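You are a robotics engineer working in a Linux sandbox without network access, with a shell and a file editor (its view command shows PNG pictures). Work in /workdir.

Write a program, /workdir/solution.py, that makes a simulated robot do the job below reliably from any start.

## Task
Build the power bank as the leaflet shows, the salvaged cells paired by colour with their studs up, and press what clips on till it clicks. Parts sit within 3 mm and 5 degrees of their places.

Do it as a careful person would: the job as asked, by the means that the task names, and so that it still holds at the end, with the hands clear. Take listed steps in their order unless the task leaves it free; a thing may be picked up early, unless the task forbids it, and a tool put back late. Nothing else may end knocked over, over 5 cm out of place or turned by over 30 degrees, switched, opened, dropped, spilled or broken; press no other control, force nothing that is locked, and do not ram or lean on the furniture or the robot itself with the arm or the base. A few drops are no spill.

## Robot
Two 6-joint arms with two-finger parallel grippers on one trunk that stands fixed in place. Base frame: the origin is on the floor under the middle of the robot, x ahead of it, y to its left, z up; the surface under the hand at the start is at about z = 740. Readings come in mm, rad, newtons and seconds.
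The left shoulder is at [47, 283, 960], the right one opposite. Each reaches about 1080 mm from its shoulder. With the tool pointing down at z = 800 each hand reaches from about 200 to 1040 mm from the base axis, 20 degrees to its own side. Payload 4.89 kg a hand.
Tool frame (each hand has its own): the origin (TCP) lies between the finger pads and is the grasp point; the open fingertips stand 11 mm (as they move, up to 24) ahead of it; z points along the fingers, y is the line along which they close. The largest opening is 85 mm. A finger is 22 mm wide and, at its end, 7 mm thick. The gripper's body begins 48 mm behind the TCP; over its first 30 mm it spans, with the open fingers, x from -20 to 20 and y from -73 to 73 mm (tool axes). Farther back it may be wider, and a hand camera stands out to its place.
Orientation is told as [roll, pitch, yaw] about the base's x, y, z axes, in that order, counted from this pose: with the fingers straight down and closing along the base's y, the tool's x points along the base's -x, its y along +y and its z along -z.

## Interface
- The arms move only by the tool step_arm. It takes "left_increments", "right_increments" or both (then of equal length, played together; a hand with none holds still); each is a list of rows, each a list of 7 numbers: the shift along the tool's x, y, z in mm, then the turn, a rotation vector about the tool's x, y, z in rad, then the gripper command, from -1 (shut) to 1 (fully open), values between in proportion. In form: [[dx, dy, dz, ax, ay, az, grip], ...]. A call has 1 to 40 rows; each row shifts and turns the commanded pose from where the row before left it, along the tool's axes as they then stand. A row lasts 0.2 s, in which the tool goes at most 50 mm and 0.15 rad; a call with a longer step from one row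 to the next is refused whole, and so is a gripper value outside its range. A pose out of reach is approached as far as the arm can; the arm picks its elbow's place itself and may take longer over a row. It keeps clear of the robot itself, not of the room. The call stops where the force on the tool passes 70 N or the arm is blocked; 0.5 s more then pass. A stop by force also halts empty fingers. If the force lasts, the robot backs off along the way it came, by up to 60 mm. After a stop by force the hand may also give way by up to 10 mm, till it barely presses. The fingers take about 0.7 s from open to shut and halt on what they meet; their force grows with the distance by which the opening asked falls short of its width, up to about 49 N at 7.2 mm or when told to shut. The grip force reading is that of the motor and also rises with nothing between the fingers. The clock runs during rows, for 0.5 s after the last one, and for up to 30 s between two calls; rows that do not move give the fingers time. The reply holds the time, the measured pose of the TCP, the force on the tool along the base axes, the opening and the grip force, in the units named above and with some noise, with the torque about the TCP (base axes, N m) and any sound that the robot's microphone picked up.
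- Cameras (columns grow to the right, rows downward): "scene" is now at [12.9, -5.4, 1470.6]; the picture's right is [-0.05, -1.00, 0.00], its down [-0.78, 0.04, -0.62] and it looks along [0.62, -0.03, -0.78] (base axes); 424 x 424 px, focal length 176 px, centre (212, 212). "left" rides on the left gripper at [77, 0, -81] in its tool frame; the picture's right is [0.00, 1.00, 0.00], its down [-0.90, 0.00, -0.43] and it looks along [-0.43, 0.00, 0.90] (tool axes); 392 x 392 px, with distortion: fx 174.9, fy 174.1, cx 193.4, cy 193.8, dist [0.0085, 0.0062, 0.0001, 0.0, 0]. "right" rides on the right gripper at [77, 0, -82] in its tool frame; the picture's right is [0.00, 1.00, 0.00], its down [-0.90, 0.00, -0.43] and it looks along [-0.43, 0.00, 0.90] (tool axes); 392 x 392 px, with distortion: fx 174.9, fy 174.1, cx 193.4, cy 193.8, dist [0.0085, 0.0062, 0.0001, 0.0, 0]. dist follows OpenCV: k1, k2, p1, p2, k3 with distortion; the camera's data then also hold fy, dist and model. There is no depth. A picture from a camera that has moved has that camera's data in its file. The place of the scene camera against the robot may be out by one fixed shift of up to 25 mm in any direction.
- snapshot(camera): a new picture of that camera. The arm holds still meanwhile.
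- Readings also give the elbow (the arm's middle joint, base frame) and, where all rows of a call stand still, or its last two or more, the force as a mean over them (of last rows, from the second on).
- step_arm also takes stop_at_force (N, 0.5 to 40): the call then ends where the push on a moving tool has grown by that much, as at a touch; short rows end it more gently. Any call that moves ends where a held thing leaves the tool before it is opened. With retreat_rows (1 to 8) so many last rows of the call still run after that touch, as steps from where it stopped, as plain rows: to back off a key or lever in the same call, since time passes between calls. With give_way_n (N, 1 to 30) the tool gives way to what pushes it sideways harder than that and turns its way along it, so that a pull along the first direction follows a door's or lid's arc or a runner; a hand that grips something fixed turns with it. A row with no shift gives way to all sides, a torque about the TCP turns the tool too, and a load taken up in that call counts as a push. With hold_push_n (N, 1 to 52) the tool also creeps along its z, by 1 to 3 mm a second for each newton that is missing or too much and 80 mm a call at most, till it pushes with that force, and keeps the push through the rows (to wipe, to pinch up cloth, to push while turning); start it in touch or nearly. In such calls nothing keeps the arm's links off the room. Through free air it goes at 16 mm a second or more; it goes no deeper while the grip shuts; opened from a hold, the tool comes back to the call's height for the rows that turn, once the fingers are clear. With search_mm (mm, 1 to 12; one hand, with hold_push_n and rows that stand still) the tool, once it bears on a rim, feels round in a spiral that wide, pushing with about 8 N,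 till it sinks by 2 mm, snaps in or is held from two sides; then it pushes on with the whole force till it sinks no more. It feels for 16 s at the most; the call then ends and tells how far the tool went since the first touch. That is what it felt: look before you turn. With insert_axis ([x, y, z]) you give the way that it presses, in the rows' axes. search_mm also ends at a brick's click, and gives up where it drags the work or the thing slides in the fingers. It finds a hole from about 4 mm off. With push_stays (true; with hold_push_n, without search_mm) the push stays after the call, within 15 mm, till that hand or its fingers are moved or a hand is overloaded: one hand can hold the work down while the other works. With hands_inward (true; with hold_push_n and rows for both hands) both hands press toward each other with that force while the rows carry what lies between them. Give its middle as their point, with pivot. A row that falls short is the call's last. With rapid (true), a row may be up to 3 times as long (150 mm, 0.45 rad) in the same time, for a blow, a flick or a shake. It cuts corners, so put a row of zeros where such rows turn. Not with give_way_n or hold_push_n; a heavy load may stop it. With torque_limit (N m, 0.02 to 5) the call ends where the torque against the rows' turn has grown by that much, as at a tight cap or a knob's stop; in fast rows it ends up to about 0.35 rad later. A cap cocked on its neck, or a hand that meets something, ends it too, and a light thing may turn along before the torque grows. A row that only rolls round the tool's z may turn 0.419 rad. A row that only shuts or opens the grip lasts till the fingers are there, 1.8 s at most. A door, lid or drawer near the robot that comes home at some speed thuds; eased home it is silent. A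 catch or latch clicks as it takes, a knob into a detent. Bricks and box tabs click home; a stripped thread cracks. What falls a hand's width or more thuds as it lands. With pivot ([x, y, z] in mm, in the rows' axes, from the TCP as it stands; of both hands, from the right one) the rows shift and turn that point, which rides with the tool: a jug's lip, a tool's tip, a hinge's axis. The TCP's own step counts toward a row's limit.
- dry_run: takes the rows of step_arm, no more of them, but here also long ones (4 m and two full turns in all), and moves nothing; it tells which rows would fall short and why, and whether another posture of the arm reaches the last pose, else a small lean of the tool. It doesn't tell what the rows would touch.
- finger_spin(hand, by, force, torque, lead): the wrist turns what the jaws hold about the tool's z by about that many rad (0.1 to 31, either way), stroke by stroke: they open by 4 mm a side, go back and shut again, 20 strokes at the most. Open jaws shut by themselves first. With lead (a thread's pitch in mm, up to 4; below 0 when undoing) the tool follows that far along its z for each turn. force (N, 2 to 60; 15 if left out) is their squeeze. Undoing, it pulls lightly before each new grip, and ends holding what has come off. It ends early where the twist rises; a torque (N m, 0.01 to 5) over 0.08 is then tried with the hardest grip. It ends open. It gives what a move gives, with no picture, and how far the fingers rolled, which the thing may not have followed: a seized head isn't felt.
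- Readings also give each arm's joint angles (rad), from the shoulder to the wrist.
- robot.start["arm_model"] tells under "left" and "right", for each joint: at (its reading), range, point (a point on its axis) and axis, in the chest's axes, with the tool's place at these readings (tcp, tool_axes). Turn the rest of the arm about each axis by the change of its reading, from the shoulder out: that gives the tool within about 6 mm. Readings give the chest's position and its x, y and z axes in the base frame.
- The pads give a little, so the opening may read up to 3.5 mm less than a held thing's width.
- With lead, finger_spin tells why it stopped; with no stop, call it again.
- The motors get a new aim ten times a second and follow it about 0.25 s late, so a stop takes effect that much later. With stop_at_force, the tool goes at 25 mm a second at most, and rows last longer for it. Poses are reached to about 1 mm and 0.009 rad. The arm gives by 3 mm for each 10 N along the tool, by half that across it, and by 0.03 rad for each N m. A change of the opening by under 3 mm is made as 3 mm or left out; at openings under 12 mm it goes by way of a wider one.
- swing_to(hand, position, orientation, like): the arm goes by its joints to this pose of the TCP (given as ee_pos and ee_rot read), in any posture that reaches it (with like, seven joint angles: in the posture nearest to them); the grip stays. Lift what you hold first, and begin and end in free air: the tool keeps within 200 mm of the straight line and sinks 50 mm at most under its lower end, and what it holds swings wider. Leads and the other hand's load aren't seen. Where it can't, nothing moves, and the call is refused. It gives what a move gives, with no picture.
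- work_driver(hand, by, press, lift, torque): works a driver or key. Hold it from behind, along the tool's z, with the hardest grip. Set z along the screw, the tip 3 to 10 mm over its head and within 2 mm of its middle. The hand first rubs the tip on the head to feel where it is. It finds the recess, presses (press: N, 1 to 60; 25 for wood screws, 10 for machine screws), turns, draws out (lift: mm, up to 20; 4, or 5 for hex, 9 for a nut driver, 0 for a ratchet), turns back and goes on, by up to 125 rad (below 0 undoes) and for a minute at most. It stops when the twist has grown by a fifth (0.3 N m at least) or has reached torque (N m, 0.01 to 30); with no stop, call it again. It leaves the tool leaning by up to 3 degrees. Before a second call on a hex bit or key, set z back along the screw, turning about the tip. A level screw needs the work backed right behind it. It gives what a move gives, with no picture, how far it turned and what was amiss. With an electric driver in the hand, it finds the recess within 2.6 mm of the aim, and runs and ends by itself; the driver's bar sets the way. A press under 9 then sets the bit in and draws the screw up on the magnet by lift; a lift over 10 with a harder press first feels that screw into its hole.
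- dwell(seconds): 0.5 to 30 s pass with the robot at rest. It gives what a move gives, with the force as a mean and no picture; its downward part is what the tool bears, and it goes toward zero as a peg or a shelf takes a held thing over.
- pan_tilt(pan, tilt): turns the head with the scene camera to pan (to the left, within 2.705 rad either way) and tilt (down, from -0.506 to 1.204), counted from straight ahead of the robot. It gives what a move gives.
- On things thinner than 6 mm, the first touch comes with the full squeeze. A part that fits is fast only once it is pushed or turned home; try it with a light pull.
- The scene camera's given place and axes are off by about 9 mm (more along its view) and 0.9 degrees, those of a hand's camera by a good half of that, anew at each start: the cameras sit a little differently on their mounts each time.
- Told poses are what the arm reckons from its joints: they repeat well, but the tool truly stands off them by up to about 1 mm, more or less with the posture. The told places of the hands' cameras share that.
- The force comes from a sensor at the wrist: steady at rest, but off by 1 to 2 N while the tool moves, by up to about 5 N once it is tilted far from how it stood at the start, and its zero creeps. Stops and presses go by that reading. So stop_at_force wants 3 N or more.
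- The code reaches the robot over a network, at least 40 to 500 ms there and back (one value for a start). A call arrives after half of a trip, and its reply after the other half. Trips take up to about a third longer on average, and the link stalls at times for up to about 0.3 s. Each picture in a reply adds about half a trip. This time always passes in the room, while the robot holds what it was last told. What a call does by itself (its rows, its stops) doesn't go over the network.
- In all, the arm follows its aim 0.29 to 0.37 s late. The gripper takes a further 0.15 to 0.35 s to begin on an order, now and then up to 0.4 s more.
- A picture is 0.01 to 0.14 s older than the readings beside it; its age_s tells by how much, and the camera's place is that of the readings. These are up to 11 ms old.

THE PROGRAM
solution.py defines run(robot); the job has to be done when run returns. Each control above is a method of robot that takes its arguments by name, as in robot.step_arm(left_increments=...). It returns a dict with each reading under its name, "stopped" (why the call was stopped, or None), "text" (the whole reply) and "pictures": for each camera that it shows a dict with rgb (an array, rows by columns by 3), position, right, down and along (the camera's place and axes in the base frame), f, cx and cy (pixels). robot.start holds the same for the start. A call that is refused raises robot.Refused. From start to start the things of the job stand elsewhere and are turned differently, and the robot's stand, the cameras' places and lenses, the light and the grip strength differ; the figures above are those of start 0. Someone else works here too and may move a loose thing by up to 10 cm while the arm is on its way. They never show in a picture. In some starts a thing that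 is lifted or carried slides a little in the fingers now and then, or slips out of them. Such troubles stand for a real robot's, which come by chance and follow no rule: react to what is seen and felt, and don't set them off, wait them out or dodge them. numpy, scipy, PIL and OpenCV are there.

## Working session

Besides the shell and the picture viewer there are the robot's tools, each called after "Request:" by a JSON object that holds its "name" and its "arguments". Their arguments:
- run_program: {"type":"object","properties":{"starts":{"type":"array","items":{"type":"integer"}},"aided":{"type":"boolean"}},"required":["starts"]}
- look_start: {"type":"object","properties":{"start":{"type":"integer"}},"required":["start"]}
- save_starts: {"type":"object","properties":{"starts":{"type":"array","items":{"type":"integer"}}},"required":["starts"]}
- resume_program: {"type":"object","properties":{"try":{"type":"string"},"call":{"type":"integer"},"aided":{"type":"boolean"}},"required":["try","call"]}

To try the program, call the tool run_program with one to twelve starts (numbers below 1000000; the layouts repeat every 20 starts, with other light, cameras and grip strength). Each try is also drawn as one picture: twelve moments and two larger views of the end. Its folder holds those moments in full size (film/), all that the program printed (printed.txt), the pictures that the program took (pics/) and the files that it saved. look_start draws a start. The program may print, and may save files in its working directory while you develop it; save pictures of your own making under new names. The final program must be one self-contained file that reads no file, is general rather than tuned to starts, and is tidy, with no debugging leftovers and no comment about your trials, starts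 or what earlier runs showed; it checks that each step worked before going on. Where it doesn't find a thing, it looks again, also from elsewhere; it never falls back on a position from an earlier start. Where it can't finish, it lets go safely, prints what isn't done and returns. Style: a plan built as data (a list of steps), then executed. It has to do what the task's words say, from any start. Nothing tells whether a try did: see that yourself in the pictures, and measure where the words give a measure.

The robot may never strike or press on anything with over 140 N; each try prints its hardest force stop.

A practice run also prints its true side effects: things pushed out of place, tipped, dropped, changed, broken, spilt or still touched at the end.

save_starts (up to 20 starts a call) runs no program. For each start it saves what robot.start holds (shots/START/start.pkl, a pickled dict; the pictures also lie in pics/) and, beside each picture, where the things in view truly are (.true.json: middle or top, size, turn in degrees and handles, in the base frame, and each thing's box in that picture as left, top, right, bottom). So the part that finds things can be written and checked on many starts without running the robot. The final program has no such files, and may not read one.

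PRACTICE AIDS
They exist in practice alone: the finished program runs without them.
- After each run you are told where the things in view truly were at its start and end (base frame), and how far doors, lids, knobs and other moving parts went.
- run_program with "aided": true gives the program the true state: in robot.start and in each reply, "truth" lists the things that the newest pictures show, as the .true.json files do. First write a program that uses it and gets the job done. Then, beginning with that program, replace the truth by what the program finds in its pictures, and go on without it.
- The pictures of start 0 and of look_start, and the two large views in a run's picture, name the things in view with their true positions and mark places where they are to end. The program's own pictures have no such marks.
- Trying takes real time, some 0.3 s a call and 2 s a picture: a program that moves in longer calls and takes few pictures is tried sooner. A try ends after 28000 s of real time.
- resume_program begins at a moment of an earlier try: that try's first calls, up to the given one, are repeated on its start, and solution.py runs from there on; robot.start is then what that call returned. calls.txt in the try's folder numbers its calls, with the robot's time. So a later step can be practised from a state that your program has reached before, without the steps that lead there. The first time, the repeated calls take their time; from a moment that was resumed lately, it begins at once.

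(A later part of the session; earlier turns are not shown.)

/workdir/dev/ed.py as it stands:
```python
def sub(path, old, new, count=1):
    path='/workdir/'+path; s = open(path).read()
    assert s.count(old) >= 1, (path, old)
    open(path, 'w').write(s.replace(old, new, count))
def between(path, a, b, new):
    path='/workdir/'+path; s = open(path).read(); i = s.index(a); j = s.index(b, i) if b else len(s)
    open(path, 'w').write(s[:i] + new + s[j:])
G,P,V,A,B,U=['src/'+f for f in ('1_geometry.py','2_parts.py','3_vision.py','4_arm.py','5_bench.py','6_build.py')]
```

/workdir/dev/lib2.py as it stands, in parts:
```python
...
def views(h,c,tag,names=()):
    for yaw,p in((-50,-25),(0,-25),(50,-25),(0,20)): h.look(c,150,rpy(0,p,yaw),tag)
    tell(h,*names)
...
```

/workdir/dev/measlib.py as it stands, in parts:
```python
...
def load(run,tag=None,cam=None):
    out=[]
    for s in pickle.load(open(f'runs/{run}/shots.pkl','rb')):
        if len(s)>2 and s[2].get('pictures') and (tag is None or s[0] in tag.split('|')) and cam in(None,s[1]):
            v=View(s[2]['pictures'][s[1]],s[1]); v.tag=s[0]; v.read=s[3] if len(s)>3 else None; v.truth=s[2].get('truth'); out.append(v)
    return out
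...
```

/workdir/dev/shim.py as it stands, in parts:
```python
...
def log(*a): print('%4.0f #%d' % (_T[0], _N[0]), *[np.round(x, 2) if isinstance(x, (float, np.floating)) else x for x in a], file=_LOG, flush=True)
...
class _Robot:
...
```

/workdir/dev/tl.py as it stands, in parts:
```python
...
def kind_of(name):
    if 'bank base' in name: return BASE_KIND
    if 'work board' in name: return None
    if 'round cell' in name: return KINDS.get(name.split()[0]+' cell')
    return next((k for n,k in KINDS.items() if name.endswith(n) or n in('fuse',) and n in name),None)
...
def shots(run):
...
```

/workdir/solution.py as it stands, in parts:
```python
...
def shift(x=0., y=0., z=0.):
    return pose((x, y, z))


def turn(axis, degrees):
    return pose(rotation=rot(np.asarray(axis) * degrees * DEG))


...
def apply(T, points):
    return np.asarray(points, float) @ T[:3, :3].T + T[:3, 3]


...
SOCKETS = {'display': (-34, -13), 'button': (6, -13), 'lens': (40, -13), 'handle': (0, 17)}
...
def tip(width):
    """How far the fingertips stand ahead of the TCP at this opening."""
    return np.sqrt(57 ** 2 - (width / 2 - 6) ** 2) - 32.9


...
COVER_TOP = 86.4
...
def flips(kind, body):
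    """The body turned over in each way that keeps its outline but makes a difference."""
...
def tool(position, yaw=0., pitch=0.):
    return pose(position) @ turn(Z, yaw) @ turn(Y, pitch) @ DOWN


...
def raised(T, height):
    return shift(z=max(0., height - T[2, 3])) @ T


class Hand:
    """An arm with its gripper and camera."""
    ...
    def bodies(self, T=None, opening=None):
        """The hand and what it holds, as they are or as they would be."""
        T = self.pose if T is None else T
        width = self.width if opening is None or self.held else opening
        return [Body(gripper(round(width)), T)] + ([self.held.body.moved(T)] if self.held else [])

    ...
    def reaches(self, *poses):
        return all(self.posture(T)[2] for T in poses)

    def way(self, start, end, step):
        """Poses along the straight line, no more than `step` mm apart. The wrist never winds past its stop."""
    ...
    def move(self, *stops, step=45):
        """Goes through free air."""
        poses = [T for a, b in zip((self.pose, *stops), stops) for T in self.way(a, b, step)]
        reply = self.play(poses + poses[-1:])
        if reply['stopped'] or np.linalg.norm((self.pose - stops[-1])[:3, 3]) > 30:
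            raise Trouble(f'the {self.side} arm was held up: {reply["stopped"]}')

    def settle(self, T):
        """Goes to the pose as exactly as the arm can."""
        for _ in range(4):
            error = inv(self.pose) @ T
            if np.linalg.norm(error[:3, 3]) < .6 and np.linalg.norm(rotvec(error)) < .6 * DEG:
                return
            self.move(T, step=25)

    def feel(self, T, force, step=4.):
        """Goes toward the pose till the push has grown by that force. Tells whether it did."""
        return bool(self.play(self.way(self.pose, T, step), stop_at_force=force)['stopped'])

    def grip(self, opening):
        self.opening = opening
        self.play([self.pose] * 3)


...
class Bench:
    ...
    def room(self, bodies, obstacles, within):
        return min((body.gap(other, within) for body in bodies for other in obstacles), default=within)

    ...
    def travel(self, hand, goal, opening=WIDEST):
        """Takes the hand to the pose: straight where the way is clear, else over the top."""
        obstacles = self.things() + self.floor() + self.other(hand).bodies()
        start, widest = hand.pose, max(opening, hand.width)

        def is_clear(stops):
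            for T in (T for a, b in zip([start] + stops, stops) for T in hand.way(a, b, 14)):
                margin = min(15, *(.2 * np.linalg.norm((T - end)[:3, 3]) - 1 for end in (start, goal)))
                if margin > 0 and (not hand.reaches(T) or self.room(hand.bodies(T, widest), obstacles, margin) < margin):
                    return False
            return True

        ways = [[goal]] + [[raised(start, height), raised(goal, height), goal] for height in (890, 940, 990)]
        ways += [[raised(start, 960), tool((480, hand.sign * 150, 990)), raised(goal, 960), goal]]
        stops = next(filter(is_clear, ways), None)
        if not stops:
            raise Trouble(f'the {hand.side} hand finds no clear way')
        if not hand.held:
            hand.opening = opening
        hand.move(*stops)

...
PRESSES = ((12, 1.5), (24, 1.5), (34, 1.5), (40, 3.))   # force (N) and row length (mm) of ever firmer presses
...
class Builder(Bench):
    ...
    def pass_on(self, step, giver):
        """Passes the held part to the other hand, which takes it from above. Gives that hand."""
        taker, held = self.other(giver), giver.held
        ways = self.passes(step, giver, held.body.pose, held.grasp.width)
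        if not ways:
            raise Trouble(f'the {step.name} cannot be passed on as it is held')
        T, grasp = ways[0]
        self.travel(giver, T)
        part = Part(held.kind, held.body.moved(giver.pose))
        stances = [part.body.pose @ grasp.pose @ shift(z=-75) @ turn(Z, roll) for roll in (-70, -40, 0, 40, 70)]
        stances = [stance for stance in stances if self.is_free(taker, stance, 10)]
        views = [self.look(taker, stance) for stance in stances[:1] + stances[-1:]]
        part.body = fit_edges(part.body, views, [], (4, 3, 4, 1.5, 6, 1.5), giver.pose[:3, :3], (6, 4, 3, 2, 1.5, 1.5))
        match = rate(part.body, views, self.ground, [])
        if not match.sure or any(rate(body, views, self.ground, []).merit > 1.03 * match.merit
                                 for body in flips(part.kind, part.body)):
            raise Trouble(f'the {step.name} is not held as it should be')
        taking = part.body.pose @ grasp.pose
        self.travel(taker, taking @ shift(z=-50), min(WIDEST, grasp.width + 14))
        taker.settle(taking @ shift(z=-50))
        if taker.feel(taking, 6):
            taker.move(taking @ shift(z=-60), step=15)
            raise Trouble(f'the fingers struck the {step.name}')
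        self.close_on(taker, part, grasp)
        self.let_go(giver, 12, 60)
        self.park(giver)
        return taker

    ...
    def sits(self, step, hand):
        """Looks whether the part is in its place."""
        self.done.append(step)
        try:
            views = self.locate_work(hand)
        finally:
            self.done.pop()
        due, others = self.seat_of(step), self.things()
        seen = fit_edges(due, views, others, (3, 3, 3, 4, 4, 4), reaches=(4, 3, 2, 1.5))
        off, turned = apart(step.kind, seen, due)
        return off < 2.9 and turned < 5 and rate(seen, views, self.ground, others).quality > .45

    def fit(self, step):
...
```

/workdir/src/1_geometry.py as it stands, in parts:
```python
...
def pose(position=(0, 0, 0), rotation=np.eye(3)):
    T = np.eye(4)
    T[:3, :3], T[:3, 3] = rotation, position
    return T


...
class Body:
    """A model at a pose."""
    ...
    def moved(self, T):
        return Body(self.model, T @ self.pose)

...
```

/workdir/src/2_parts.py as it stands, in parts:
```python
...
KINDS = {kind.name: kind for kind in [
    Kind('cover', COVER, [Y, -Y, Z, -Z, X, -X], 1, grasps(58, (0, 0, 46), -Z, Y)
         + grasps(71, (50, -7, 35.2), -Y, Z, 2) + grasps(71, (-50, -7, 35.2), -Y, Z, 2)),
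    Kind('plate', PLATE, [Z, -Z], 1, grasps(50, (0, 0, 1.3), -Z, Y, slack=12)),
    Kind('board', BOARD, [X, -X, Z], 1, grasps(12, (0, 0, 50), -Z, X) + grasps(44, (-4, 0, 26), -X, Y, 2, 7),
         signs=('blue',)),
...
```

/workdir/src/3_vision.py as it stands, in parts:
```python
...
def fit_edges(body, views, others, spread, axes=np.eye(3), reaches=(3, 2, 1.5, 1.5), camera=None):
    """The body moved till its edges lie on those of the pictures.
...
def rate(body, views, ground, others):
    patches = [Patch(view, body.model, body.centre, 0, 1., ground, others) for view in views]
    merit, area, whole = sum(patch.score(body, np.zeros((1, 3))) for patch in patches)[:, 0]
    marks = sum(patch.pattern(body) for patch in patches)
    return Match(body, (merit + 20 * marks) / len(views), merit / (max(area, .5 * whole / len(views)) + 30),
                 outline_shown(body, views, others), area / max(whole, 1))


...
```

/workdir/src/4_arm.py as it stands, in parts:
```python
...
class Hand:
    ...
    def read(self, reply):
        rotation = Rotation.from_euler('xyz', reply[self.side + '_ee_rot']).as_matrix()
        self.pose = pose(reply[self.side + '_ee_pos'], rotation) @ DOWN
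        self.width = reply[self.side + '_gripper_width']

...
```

```bash
cd /workdir && awk '/STEP pink cell 3/{c++} /STEP blue cell 4/{c=0} c>=1' runs/021_start18/log.txt | cut -c1-180 | grep -vE "fit (pick|locate|line)|rate (pick|locate|line)|rec (blue|fuse|green|plate)" | head -60; sed -n '/STEP handle/,$p' runs/021_start6/log.txt | grep -E "examine|pick|work|pass_on|set_down" | cut -c1-150 | head; grep -A12 "truth-exp in tool \[-0.8  0.5  6.1" runs/021_*/log.txt | cut -c1-150
```

```text
 201 #113 ==== STEP pink cell 3
 209 #117    rec pink cell 0.77/0.74 [(713, 0), (484, 180)]
 209 #117 examine pink cell 2 [630.1 331.1 778. ] [ 0.  -0.  -6.5] [([629.0, 331.0, 778.0], -139.0, 0), ([662.0, 17.0, 781.0], 93.0, 0)]
 209 #117 pick l [630.1 331.1 823.9][ 0.  -0.  -6.5] 32
 214 #119    arm l [6] [630.5, 331.3, 823.5] F [-0.3, 0.0, 0.6] w 31.5 
 216 #121 grip l 18.4 off [ 0.3  0.  -0.4][ 0.  -0.2  0. ]
 216 #122    held pink cell truth-exp in tool [ 1.2 -0.5 -0.8] tilt 1 yaw -139.0 [ 0.  -0.  -6.4]
 218 #123    arm l [] [630.3, 331.4, 853.4] F [-0.1, 0.3, -0.1] w 14.4 stopped in row 5 (left hand): the held thing left the tool; the commanded pose is now the measured one
 218 #123 !! TROUBLE in play the pink cell slipped out of the fingers
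 218 #123 free_hands
 220 #124 ==== STEP pink cell 3
 227 #128    rec pink cell 0.79/0.77 [(743, 0), (492, 180)]
 227 #128 examine pink cell 2 [630.  331.1 778. ] [ 0.  -0.   0.1] [([629.0, 331.0, 778.0], -143.0, 0), ([662.0, 17.0, 781.0], 93.0, 0)]
 235 #132 work l [650.3  -0.1 746. ][  0.    0.  -89.9] [([649.0, 0.0, 757.0], -90.0, 0)]
 235 #132 pick l [630.  331.1 823.8][ 0.  -0.   0.1] 32
 241 #134    arm l [6] [629.5, 331.3, 823.6] F [0.3, 0.4, 0.6] w 31.5 
 243 #136 grip l 18.4 off [-0.5  0.  -0. ][0.  0.2 0. ]
 243 #137    held pink cell truth-exp in tool [ 1.  -0.4 -0.2] tilt 0 yaw -143.0 [ 0.2 -0.   0. ]
 245 #138 insert l
 245 #138 line_up
 248 #139    arm l [] [636.2, 16.9, 890.9] F [-0.3, -0.1, -0.4] w 13.7 stopped in row 11 (left hand): the held thing left the tool; the commanded pose is now the measured one
 248 #139 !! TROUBLE in play the pink cell slipped out of the fingers
 248 #139 free_hands
 250 #140 ==== STEP pink cell 3
 257 #144    rec pink cell -0.02/0.00 [(-6, 0), (-6, 180)]
 264 #148    rec pink cell -0.05/0.01 [(-7, 0), (-7, 180)]
 264 #148 examine pink cell 0 [636.8  16.8 781.2] [  0.    0.  -89.9] [([628.0, 107.0, 755.0], -171.0, 90), ([662.0, 17.0, 781.0], 93.0, 0)]
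 264 #148 survey
 289 #165 stock 11 cov(769,-277|96) pla(757,313|85) blu(615,197|60) blu(656,229|60) boa(734,-77|75) han(624,-252|91) dis(506,-272|71) fus(509,204|55) but(435,-21|85) len(710,-124|6
 302 #170    rec pink cell 0.86/0.93 [(973, 0), (946, 180)]
 309 #174    rec pink cell 0.90/0.92 [(977, 0), (976, 180)]
 309 #174 examine pink cell 4 [629.8 106.5 755.6] [-25.9 -90.  124.9] [([628.0, 107.0, 755.0], -171.0, 90), ([662.0, 17.0, 781.0], 93.0, 0)]
 321 #179 work r [649.4  -0.4 746. ][  0.    0.  -89.9] [([649.0, 0.0, 757.0], -90.0, 0)]
 321 #179 pick l [627.8 118.5 773.6][  0.  -0. -81.] 32
 333 #184    arm l [6] [628.0, 118.6, 773.6] F [0.2, -0.2, -0.1] w 32.5 
 336 #186 grip l 18.1 off [-0.1  0.  -0.5][ 0.   0.1 -0. ]
 336 #187    held pink cell truth-exp in tool [0.5 0.2 1. ] tilt 90 yaw -171.0 [ 75.8 -89.8  23.2]
 338 #188 pass_on
 345 #191    held pink cell truth-exp in tool [ 0.6 -0.2  0.8] tilt 135 yaw 157.0 [ -0.2 -45.4  90.5]
 350 #193    held pink cell truth-exp in tool [ 0.6 -0.2  0.8] tilt 135 yaw 157.0 [ -0.2 -45.4  90.5]
 350 #193    fit pass_on 2 moved [ 0.5 -0.3 -1. ] [-0.8 -0.1  0.1]
 350 #193    rate pass_on merit 198 share 0.29 outline 0.84 view 0.99
 350 #193 !! TROUBLE in pass_on the pink cell is not held as it should be
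 350 #193 free_hands
 353 #194 set_down
 359 #196    arm l [4] [540.6, 112.0, 773.3] F [0.0, 0.2, 0.8] w 18.1 stopped in row 11 (left hand): force
 363 #198 ==== STEP pink cell 3
 370 #202    rec pink cell 0.90/0.92 [(1030, 0), (957, 180)]
 370 #202 examine pink cell 2 [541.5 100.7 755. ] [179.8 -90.   90.5] [([540.0, 101.0, 755.0], -180.0, 90), ([662.0, 17.0, 781.0], 93.0, 0)]
 382 #207 work r [649.4  -0.5 746. ][  0.    0.  -89.8] [([649.0, 0.0, 757.0], -90.0, 0)]
 382 #207 pick l [541.5  88.5 773. ][  0.   -0.  -89.8] 32
 393 #211    arm l [6] [541.1, 88.7, 773.9] F [-0.5, 0.0, 0.5] w 31.9 
 395 #213 grip l 18.4 off [-0.7  0.   0.9][ 0. -0.  0.]
 395 #214    held pink cell truth-exp in tool [ 0.8  0.1 -0. ] tilt 90 yaw -179.0 [180.  -90.   90.3]
 397 #215 pass_on
 407 #218    held pink cell truth-exp in tool [ 0.6  0.2 -0. ] tilt 45 yaw 22.0 [  0.1 -44.8  89.7]
 412 #220    held pink cell truth-exp in tool [ 0.6  0.2 -0. ] tilt 45 yaw 22.0 [  0.1 -44.8  89.7]
 412 #220    fit pass_on 2 moved [ 0.7  0.7 -0.6] [0.1 0.  0.1]
 412 #220    rate pass_on merit 483 share 0.65 outline 0.76 view 0.99
 420 #223    arm r [6] [550.8, -30.8, 937.0] F [-0.3, -1.2, -5.0] w 31.9 
 794 #422 examine handle 2 [729.5 -43.5 751.8] [ 90.  -0. 130.] [([729.0, -44.0, 752.0], 130.0, 90)]
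 806 #427    fit locate_work 2 moved [-0.4 -1.2  0.2] [-0.  0.  0.]
 806 #427    rate locate_work merit 10237 share 0.74 outline 0.94 view 0.99
 806 #427 work l [649.7  46.8 746. ][  0.    0.  -89.3] [([650.0, 47.0, 757.0], -89.0, 0)]
 806 #427 pick r [756.5 -75.7 772.2][ -0.   0. -50.] 36
 818 #432    fit pick 1 moved [-0.   0.   0.2] [ 0.  -0.   0.1]
 818 #432    rate pick merit 1212 share 0.87 outline 0.90 view 1.00
 818 #432    fit pick 3 moved [-0.   0.   0.1] [ 0. -0.  0.]
 822 #435 pass_on
 824 #436 set_down
runs/021_start12/log.txt: 409 #210    held board truth-exp in tool [-0.8  0.5  6.1] tilt 1 yaw -90.0 [  0.3  -0.3 -90. ]
runs/021_start12/log.txt- 409 #210    fit line_up 1 moved [0.1 0.  0.7] [-0.7  0.1  0.1]
runs/021_start12/log.txt- 409 #210    fit line_up 1 moved [ 0.1  1.6 -3.6] [ 0.9 -0.1  0.1]
runs/021_start12/log.txt- 409 #210    fit line_up 1 moved [0.1 0.3 0. ] [-0.  -0.   0.1]
runs/021_start12/log.txt- 409 #210    rate line_up merit 5202 share 0.61 outline 0.84 view 0.92
runs/021_start12/log.txt- 416 #214    arm l [5] [648.7, 56.5, 837.6] F [-0.5, 0.0, 1.5] w 12.0 stopped in row 8 (left hand): force
runs/021_start12/log.txt- 418 #215    arm l [12] [649.5, 56.3, 837.4] F [-0.8, -0.2, 1.9] w 12.0 stopped in row 5 (left hand): force
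runs/021_start12/log.txt- 421 #216    arm l [24] [650.1, 56.3, 835.0] F [-0.8, -0.2, 0.6] w 12.0 heard: snap | stopped in row 9 (left hand): force
runs/021_start12/log.txt- 421 #216 lower True [ 0.7 -0.2  1.9]
runs/021_start12/log.txt- 425 #218 clicks 1
runs/021_start12/log.txt- 425 #218 sits
runs/021_start12/log.txt- 433 #222    fit locate_work 2 moved [-0.2 -0.5  0.1] [-0.  -0.   0.3]
runs/021_start12/log.txt- 433 #222    rate locate_work merit 5110 share 0.53 outline 0.78 view 1.00
```

```bash
cd /workdir && grep -H -B7 -A7 "heard: pop" runs/018_*/log.txt | cut -c6-170; cat > dev/p1.py <<'E'
exec(open('/workdir/dev/tl.py').read())
import collections
for run in sorted(glob.glob('runs/018_start*')+glob.glob('runs/021_start*'))[::1]:
    ns=[int(l.split()[1][1:]) for l in open(run+'/log.txt') if ' rate pass_on ' in l]; S=shots(run); out=[]
    for n in ns:
        i=next(i for i,v in enumerate(S) if v.n==n); views=S[i-1:i+1]; v=views[1]; G=v.d['hands'][v.side=='left'][0]
        j=max(j for j in range(i) if S[j].held and S[j].side!=v.side); name=S[j].name; b=Body(KINDS[name].model,G@S[j].d['held'][1])
        t=min((np.array(x['centre']) for x in v.d['truth'] if kind_of(x['name']) is KINDS[name]),key=lambda c:np.linalg.norm(c-b.centre))
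        r=[]
        for dz in (0,0,5,10):
            f=fit_edges(b.moved(pose(dz*G[:3,2])),views,[],(4,3,4,3,6,3) if r else (4,3,4,1.5,6,1.5),G[:3,:3],(10,8,6,5,4,3,2,1.5,1.5) if r else (6,4,3,2,1.5,1.5)); m=rate(f,views,v.ground,[])
            r.append('%.2f:%.1f'%(m.quality,np.linalg.norm(f.centre-t)))
        out.append(name[:3]+' '+' '.join(r))
    print(run[-2:],' | '.join(out),flush=True)
E
python3 dev/p1.py
```

```text
018_start4/log.txt- 896 #411    fit line_up 1 moved [-0.8  0.8  0.7] [ 0.   1.8 -0. ]
018_start4/log.txt- 896 #411    fit line_up 1 moved [0.1 0.2 0.3] [-0.  0. -0.]
018_start4/log.txt- 905 #416    arm l [5] [639.1, 45.7, 861.1] F [-0.1, 0.2, 1.3] w 13.7 stopped in row 5 (left hand): force
018_start4/log.txt- 905 #416 lower True [ 0.1 -0.5  1.3]
018_start4/log.txt- 909 #418    arm l [12] [639.4, 45.5, 861.1] F [-0.6, 0.4, 1.6] w 13.7 stopped in row 6 (left hand): force
018_start4/log.txt- 912 #419    arm l [24] [639.4, 45.5, 861.1] F [0.2, 0.7, 2.4] w 13.7 stopped in row 10 (left hand): force
018_start4/log.txt- 915 #420    arm l [34] [639.6, 45.7, 859.8] F [-0.3, 0.7, 2.7] w 13.7 heard: snap | stopped in row 14 (left hand): force
018_start4/log.txt: 917 #421    arm l [] [639.1, 46.1, 858.8] F [-0.2, 0.4, 0.4] w 19.2 heard: pop
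018_start4/log.txt- 919 #422 clicks 4
018_start4/log.txt- 919 #422 sits
018_start4/log.txt- 927 #426    fit locate_work 2 moved [ 0.6 -0.4  0.2] [ 0.  0. -0.]
018_start4/log.txt- 927 #426    rate locate_work merit 10732 share 0.76 outline 0.97
018_start4/log.txt- 927 #426 work l [652.2  52.1 746. ][  0.    0.  -91.4] [([652.0, 52.0, 757.0], -91.0, 0)]
018_start4/log.txt- 927 #426    fit sits 2 moved [-0.1  0.  -0.1] [-0.8 -0.2 -0. ]
018_start4/log.txt- 927 #426    rate sits merit 127 share 0.76 outline 0.65
t0 boa 0.65:1.5 0.57:3.1 0.65:1.7 0.39:18.3 | cov 0.93:1.1 0.93:1.1 0.93:1.1 0.94:1.1
t1 boa 0.73:0.6 0.73:0.7 0.72:0.6 0.20:12.3 | cov 0.92:0.7 0.92:0.7 0.92:0.7 0.92:0.7 | cov 0.91:2.1 0.91:2.1 0.92:2.1 0.91:2.2
10 pin 0.64:0.8 0.68:3.0 0.64:0.7 0.37:4.4 | boa 0.72:1.6 0.63:4.1 0.72:1.7 0.19:10.1 | cov 0.94:0.8 0.94:0.8 0.94:0.8 0.94:0.8
t2 boa 0.69:3.1 0.69:3.2 0.56:4.1 0.13:9.2 | cov 0.93:2.3 0.93:2.3 0.93:2.3 0.93:2.3 | han 0.67:1.2 0.65:1.3 0.65:1.2 0.04:8.3
t3 boa 0.63:1.4 0.63:1.4 0.63:1.3 0.03:12.6 | cov 0.92:0.9 0.92:0.9 0.92:0.9 0.93:0.9 | han 0.66:1.1 0.64:1.1 0.65:1.2 -0.04:12.8
t4 boa 0.70:1.1 0.71:1.1 0.67:1.1 0.15:10.4 | cov 0.90:0.7 0.90:0.7 0.90:0.7 0.90:0.7 | han 0.62:0.3 0.61:0.4 0.64:0.3 0.05:10.2
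t5 boa 0.68:0.9 0.67:1.1 0.60:2.0 0.23:12.2 | cov 0.91:1.1 0.91:1.1 0.91:1.1 0.91:1.1 | han 0.63:0.2 0.63:0.2 0.63:0.2 -0.05:13.9
t8 boa 0.68:0.5 0.64:2.1 0.48:1.7 0.09:10.3 | cov 0.91:0.9 0.91:0.9 0.91:0.9 0.91:1.0
11 boa 0.65:0.7 0.64:0.7 0.67:0.7 0.12:11.2 | cov 0.93:1.3 0.93:1.3 0.93:1.3 0.92:1.6 | han 0.63:1.0 0.65:1.0 0.62:1.1 -0.01:12.1
12 boa 0.78:0.7 0.77:0.9 0.78:0.7 0.11:11.0 | cov 0.92:0.9 0.92:1.0 0.93:1.0 0.92:1.0 | han 0.59:1.0 0.57:1.2 0.55:12.4 0.60:10.9
13 
14 boa 0.67:1.2 0.68:1.2 0.37:15.6 0.20:12.3 | cov 0.90:1.9 0.90:1.9 0.90:1.9 0.90:1.9 | han 0.64:1.6 0.64:1.7 0.62:2.3 0.04:10.1
15 boa 0.72:1.1 0.72:1.0 0.39:8.4 0.13:14.1 | cov 0.90:1.6 0.90:1.6 0.90:1.6 0.90:1.7 | han 0.65:0.7 0.60:0.9 0.67:0.6 0.01:12.0
16 boa 0.68:0.5 0.63:2.1 0.46:16.8 0.13:13.4 | cov 0.53:4.8 0.53:3.9 0.92:1.2 0.92:1.2
17 boa 0.69:1.4 0.69:1.4 0.61:1.2 0.12:10.9 | cov 0.91:1.5 0.91:1.5 0.91:1.5 0.91:1.5 | han 0.59:2.3 0.60:2.3 0.60:2.2 0.07:10.0
18 pin 0.66:0.6 0.65:0.5 0.65:0.5 0.65:0.6 | pin 0.72:1.7 0.76:2.3 0.71:1.4 0.35:15.4 | boa 0.67:2.2 0.56:1.4 0.56:1.5 0.01:12.9 | cov 0.94:2.3 0.94:2.3 0.94:2.3 0.94:2.3 | han 0.59:2.5 0.62:2.4 0.54:2.6 -0.07:11.5
19 boa 0.69:1.4 0.68:1.4 0.68:1.4 0.19:10.0 | cov 0.90:1.7 0.90:1.7 0.90:1.7 0.90:1.7 | han 0.57:0.3 0.60:0.5 0.56:0.2 -0.04:10.9
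t6 boa 0.69:2.3 0.70:2.3 0.72:2.1 0.10:9.0 | cov 0.91:1.9 0.91:1.9 0.91:1.9 0.86:2.2 | han 0.59:1.3 0.60:1.1 0.58:1.5 -0.09:11.0
t7 boa 0.77:1.1 0.76:1.4 0.43:14.1 0.14:10.7 | cov 0.92:1.3 0.92:1.3 0.92:1.3 0.92:1.4 | han 0.55:0.5 0.55:0.5 0.60:12.8 0.60:12.1
t9 boa 0.67:1.8 0.60:2.3 0.58:1.3 0.18:10.9 | cov 0.92:1.8 0.92:1.8 0.92:1.8 0.92:1.8 | han 0.56:0.4 0.54:0.5 0.55:0.4 -0.02:12.8
```

```bash
cd /workdir && python3 - <<'E'
exec(open('dev/ed.py').read())
sub(U,"""        part.body = fit_edges(part.body, views, [], (4, 3, 4, 1.5, 6, 1.5), giver.pose[:3, :3], (6, 4, 3, 2, 1.5, 1.5))
        match = rate(part.body, views, self.ground, [])
""","""        axes = giver.pose[:3, :3]
        fits = [fit_edges(part.body, views, [], (4, 3, 4, 1.5, 6, 1.5), axes, (6, 4, 3, 2, 1.5, 1.5))]
        fits += [fit_edges(part.body.moved(pose(slide * axes[:, 2])), views, [], (4, 3, 4, 3, 6, 3), axes,
                           (10, 8, 6, 5, 4, 3, 2, 1.5, 1.5)) for slide in (5, 10)]
        match = max((rate(body, views, self.ground, []) for body in fits),
                    key=lambda m: m.quality + .12 * (m.body is fits[0]))
        part.body = match.body
""")
between(B,"        def is_clear(stops):","        if not stops:",'''        def is_clear(stops, most):
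            for T in (T for a, b in zip([start] + stops, stops) for T in hand.way(a, b, 14)):
                margin = min(most, *(.2 * np.linalg.norm((T - end)[:3, 3]) - 1 for end in (start, goal)))
                if margin > 0 and (not hand.reaches(T) or self.room(hand.bodies(T, widest), obstacles, margin) < margin):
                    return False
            return True

        ways = [[goal]] + [[raised(start, height), raised(goal, height), goal] for height in (890, 940, 990)]
        ways += [[raised(start, 960), tool((480, hand.sign * 150, 990)), raised(goal, 960), goal]]
        choices = [(way, 15) for way in ways] + [(way, most) for most in (6, 1.5) for way in ways[2:]]
        stops = next((way for way, most in choices if is_clear(way, most)), None)
''')
sub(U,"""        return off < 2.9 and turned < 5 and rate(seen, views, self.ground, others).quality > .45
""","""        match = rate(seen, views, self.ground, others)
        reversed_ = any(rate(body, views, self.ground, others).merit > 1.15 * match.merit
                        for body in flips(step.kind, seen))
        return off < 2.9 and turned < 5 and match.quality > .45 and not reversed_
""")
E
python3 - <<'E'
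import pickle
S=pickle.load(open('/workdir/runs/018_start4/shots.pkl','rb'))
for d in S:
    if d['n'] in(426,424) or d is S[-1]: print(d['n'],[(t['name'].split()[-1],t['centre'],t['tilt']) for t in d['truth'] if t['centre'][2]>790])
E
cat > dev/x2.py <<'E'

def run(robot):
    S=pickle.load(open('/workdir/shots/4/start.pkl','rb')); st=dict(S); st.update(robot.start); st['arm_model']=S['arm_model']
    R=_Robot(robot); R.start=st
    h=Hand(R,'left'); h.opening=20; h.move(shift(z=40)@h.pose); h.grip(0)
    base=shift(652.2,52.1,746)@turn(Z,-91.4)
    for name,top in (('button',10),('display',9)):
        T=tool(apply(base,(*SOCKETS[name],COVER_TOP+top)))@shift(z=-tip(0)); log(name,T[:3,3])
        h.move(shift(z=20)@T); h.settle(shift(z=8)@T); h.feel(shift(z=-6)@T,8,3); c=h.clicks
        for f,row in PRESSES:
            if h.clicks==c: h.feel(shift(z=-32)@T,f,row)
        h.move(shift(z=30)@T)
E
cat src/*.py dev/shim.py dev/x2.py > solution.py
```

```text
424 [('plate', [653.0, 68.0, 814.0], 0), ('cover', [652.0, 52.0, 798.0], 0), ('display', [640.0, 86.0, 838.0], 0), ('button', [639.0, 46.0, 837.0], 0), ('leaflet', [918.0, 50.0, 879.0], 0)]
426 [('plate', [653.0, 68.0, 814.0], 0), ('cover', [652.0, 52.0, 798.0], 0), ('display', [640.0, 86.0, 838.0], 0), ('button', [639.0, 46.0, 837.0], 0), ('leaflet', [918.0, 50.0, 879.0], 0)]
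497 [('plate', [653.0, 68.0, 814.0], 0), ('cover', [653.0, 52.0, 798.0], 0), ('display', [641.0, 86.0, 838.0], 0), ('button', [640.0, 46.0, 837.0], 0), ('lens', [639.0, 12.0, 839.0], 0), ('handle', [670.0, 51.0, 843.0], 0), ('leaflet', [918.0, 50.0, 879.0], 0)]
```

Request:
{"name": "resume_program", "arguments": {"try": "018_start4", "call": 421, "aided": true}}

```text
start 4: the program ran to its end; ended at 954 s after 18 calls; force stops 0; side effects: none; picture: runs/022_start4/film.png
truly, at the start (base frame, mm): green round cell middle [559.0, 265.0, 778.0], turned -90.0 degrees; green round cell middle [682.0, 237.0, 778.0], turned -96.0 degrees; pink round cell middle [601.0, 448.0, 772.0], turned 46.0 degrees; pink round cell middle [559.0, 210.0, 778.0], turned -90.0 degrees; blue round cell middle [681.0, 308.0, 778.0], turned -109.0 degrees; blue round cell middle [598.0, 192.0, 778.0], turned -166.0 degrees; white contact plate middle [559.0, 107.0, 751.0], turned 132.0 degrees; blue power board middle [551.0, -247.0, 755.0], turned -106.0 degrees; red fuse link middle [489.0, 196.0, 744.0], turned 87.0 degrees; orange power bank cover middle [765.0, -67.0, 775.0], turned -98.0 degrees; charge display middle [510.0, -149.0, 750.0], turned -7.0 degrees; green power button middle [641.0, 256.0, 751.0], turned -174.0 degrees; white torch lens middle [654.0, -249.0, 753.0], turned -44.0 degrees; black carrying handle middle [632.0, -79.0, 752.0], turned 61.0 degrees; power bank base middle [649.0, 50.0, 757.0], turned -90.0 degrees; beige work board middle [759.0, 50.0, 747.0], turned -90.0 degrees
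truly, at the end (base frame, mm): green round cell middle [641.0, 96.0, 781.0], turned -124.0 degrees; green round cell middle [668.0, 95.0, 781.0], turned -131.0 degrees; pink round cell middle [640.0, 68.0, 781.0], turned -14.0 degrees; pink round cell middle [667.0, 68.0, 781.0], turned -121.0 degrees; blue round cell middle [640.0, 41.0, 781.0], turned -147.0 degrees; blue round cell middle [667.0, 41.0, 781.0], turned 156.0 degrees; white contact plate middle [654.0, 68.0, 814.0], turned -91.0 degrees; red fuse link middle [653.0, 22.0, 824.0], turned 88.0 degrees; orange power bank cover middle [654.0, 51.0, 798.0], turned -91.0 degrees; charge display middle [641.0, 85.0, 837.0], turned -91.0 degrees; green power button middle [640.0, 45.0, 837.0], turned -173.0 degrees; white torch lens middle [654.0, -249.0, 753.0], turned -44.0 degrees; black carrying handle middle [632.0, -79.0, 752.0], turned 61.0 degrees; power bank base middle [654.0, 51.0, 757.0], turned -91.0 degrees; beige work board middle [759.0, 50.0, 747.0], turned -90.0 degrees; black barrel plug middle [458.0, -506.0, 745.0], turned -90.0 degrees
```

```bash
cd /workdir && cat $(ls -d runs/*_start4 | tail -1)/log.txt | cut -c1-200
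```

```text
 921 #2 button [639.1  46.4 866.2]
 928 #6    arm l [8] [639.5, 46.2, 866.2] F [-0.4, 0.5, 1.1] w 0.0 stopped in row 5 (left hand): force
 930 #7    arm l [12] [639.5, 45.9, 866.2] F [0.2, 0.7, 1.5] w 0.0 stopped in row 6 (left hand): force
 933 #8    arm l [24] [639.7, 45.9, 866.2] F [-0.9, 0.9, 2.1] w 0.0 stopped in row 10 (left hand): force
 936 #9    arm l [34] [640.0, 45.9, 866.1] F [-1.0, 0.8, 3.9] w 0.0 stopped in row 13 (left hand): force
 939 #10    arm l [40] [640.3, 45.9, 866.1] F [-0.1, 0.3, 4.9] w 0.0 stopped in row 9 (left hand): force
 940 #11 display [640.   86.4 865.2]
 947 #15    arm l [8] [639.9, 86.2, 866.5] F [-0.1, 0.4, 1.6] w 0.0 stopped in row 5 (left hand): force
 949 #16    arm l [12] [640.0, 86.1, 866.5] F [0.2, 0.0, 1.4] w 0.0 stopped in row 6 (left hand): force
 952 #17    arm l [24] [640.0, 86.2, 865.3] F [0.4, 0.1, 1.9] w 0.0 heard: snap | stopped in row 11 (left hand): force
```

```bash
cd /workdir && ls && wc -l src/*.py && cat mk
```

```text
__pycache__
dev
fk
lg
mk
mont.py
pics
runs
shots
solution.py
src
start0
up.py
v
  200 src/1_geometry.py
  169 src/2_parts.py
  420 src/3_vision.py
  136 src/4_arm.py
  292 src/5_bench.py
  431 src/6_build.py
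 1648 total
#!/bin/bash
# ./mk = final program, ./mk dev = with logging shim
cd /workdir; cat src/*.py > solution.py; [ "$1" = dev ] && cat dev/shim.py >> solution.py; python3 -m py_compile solution.py && wc -l solution.py
```

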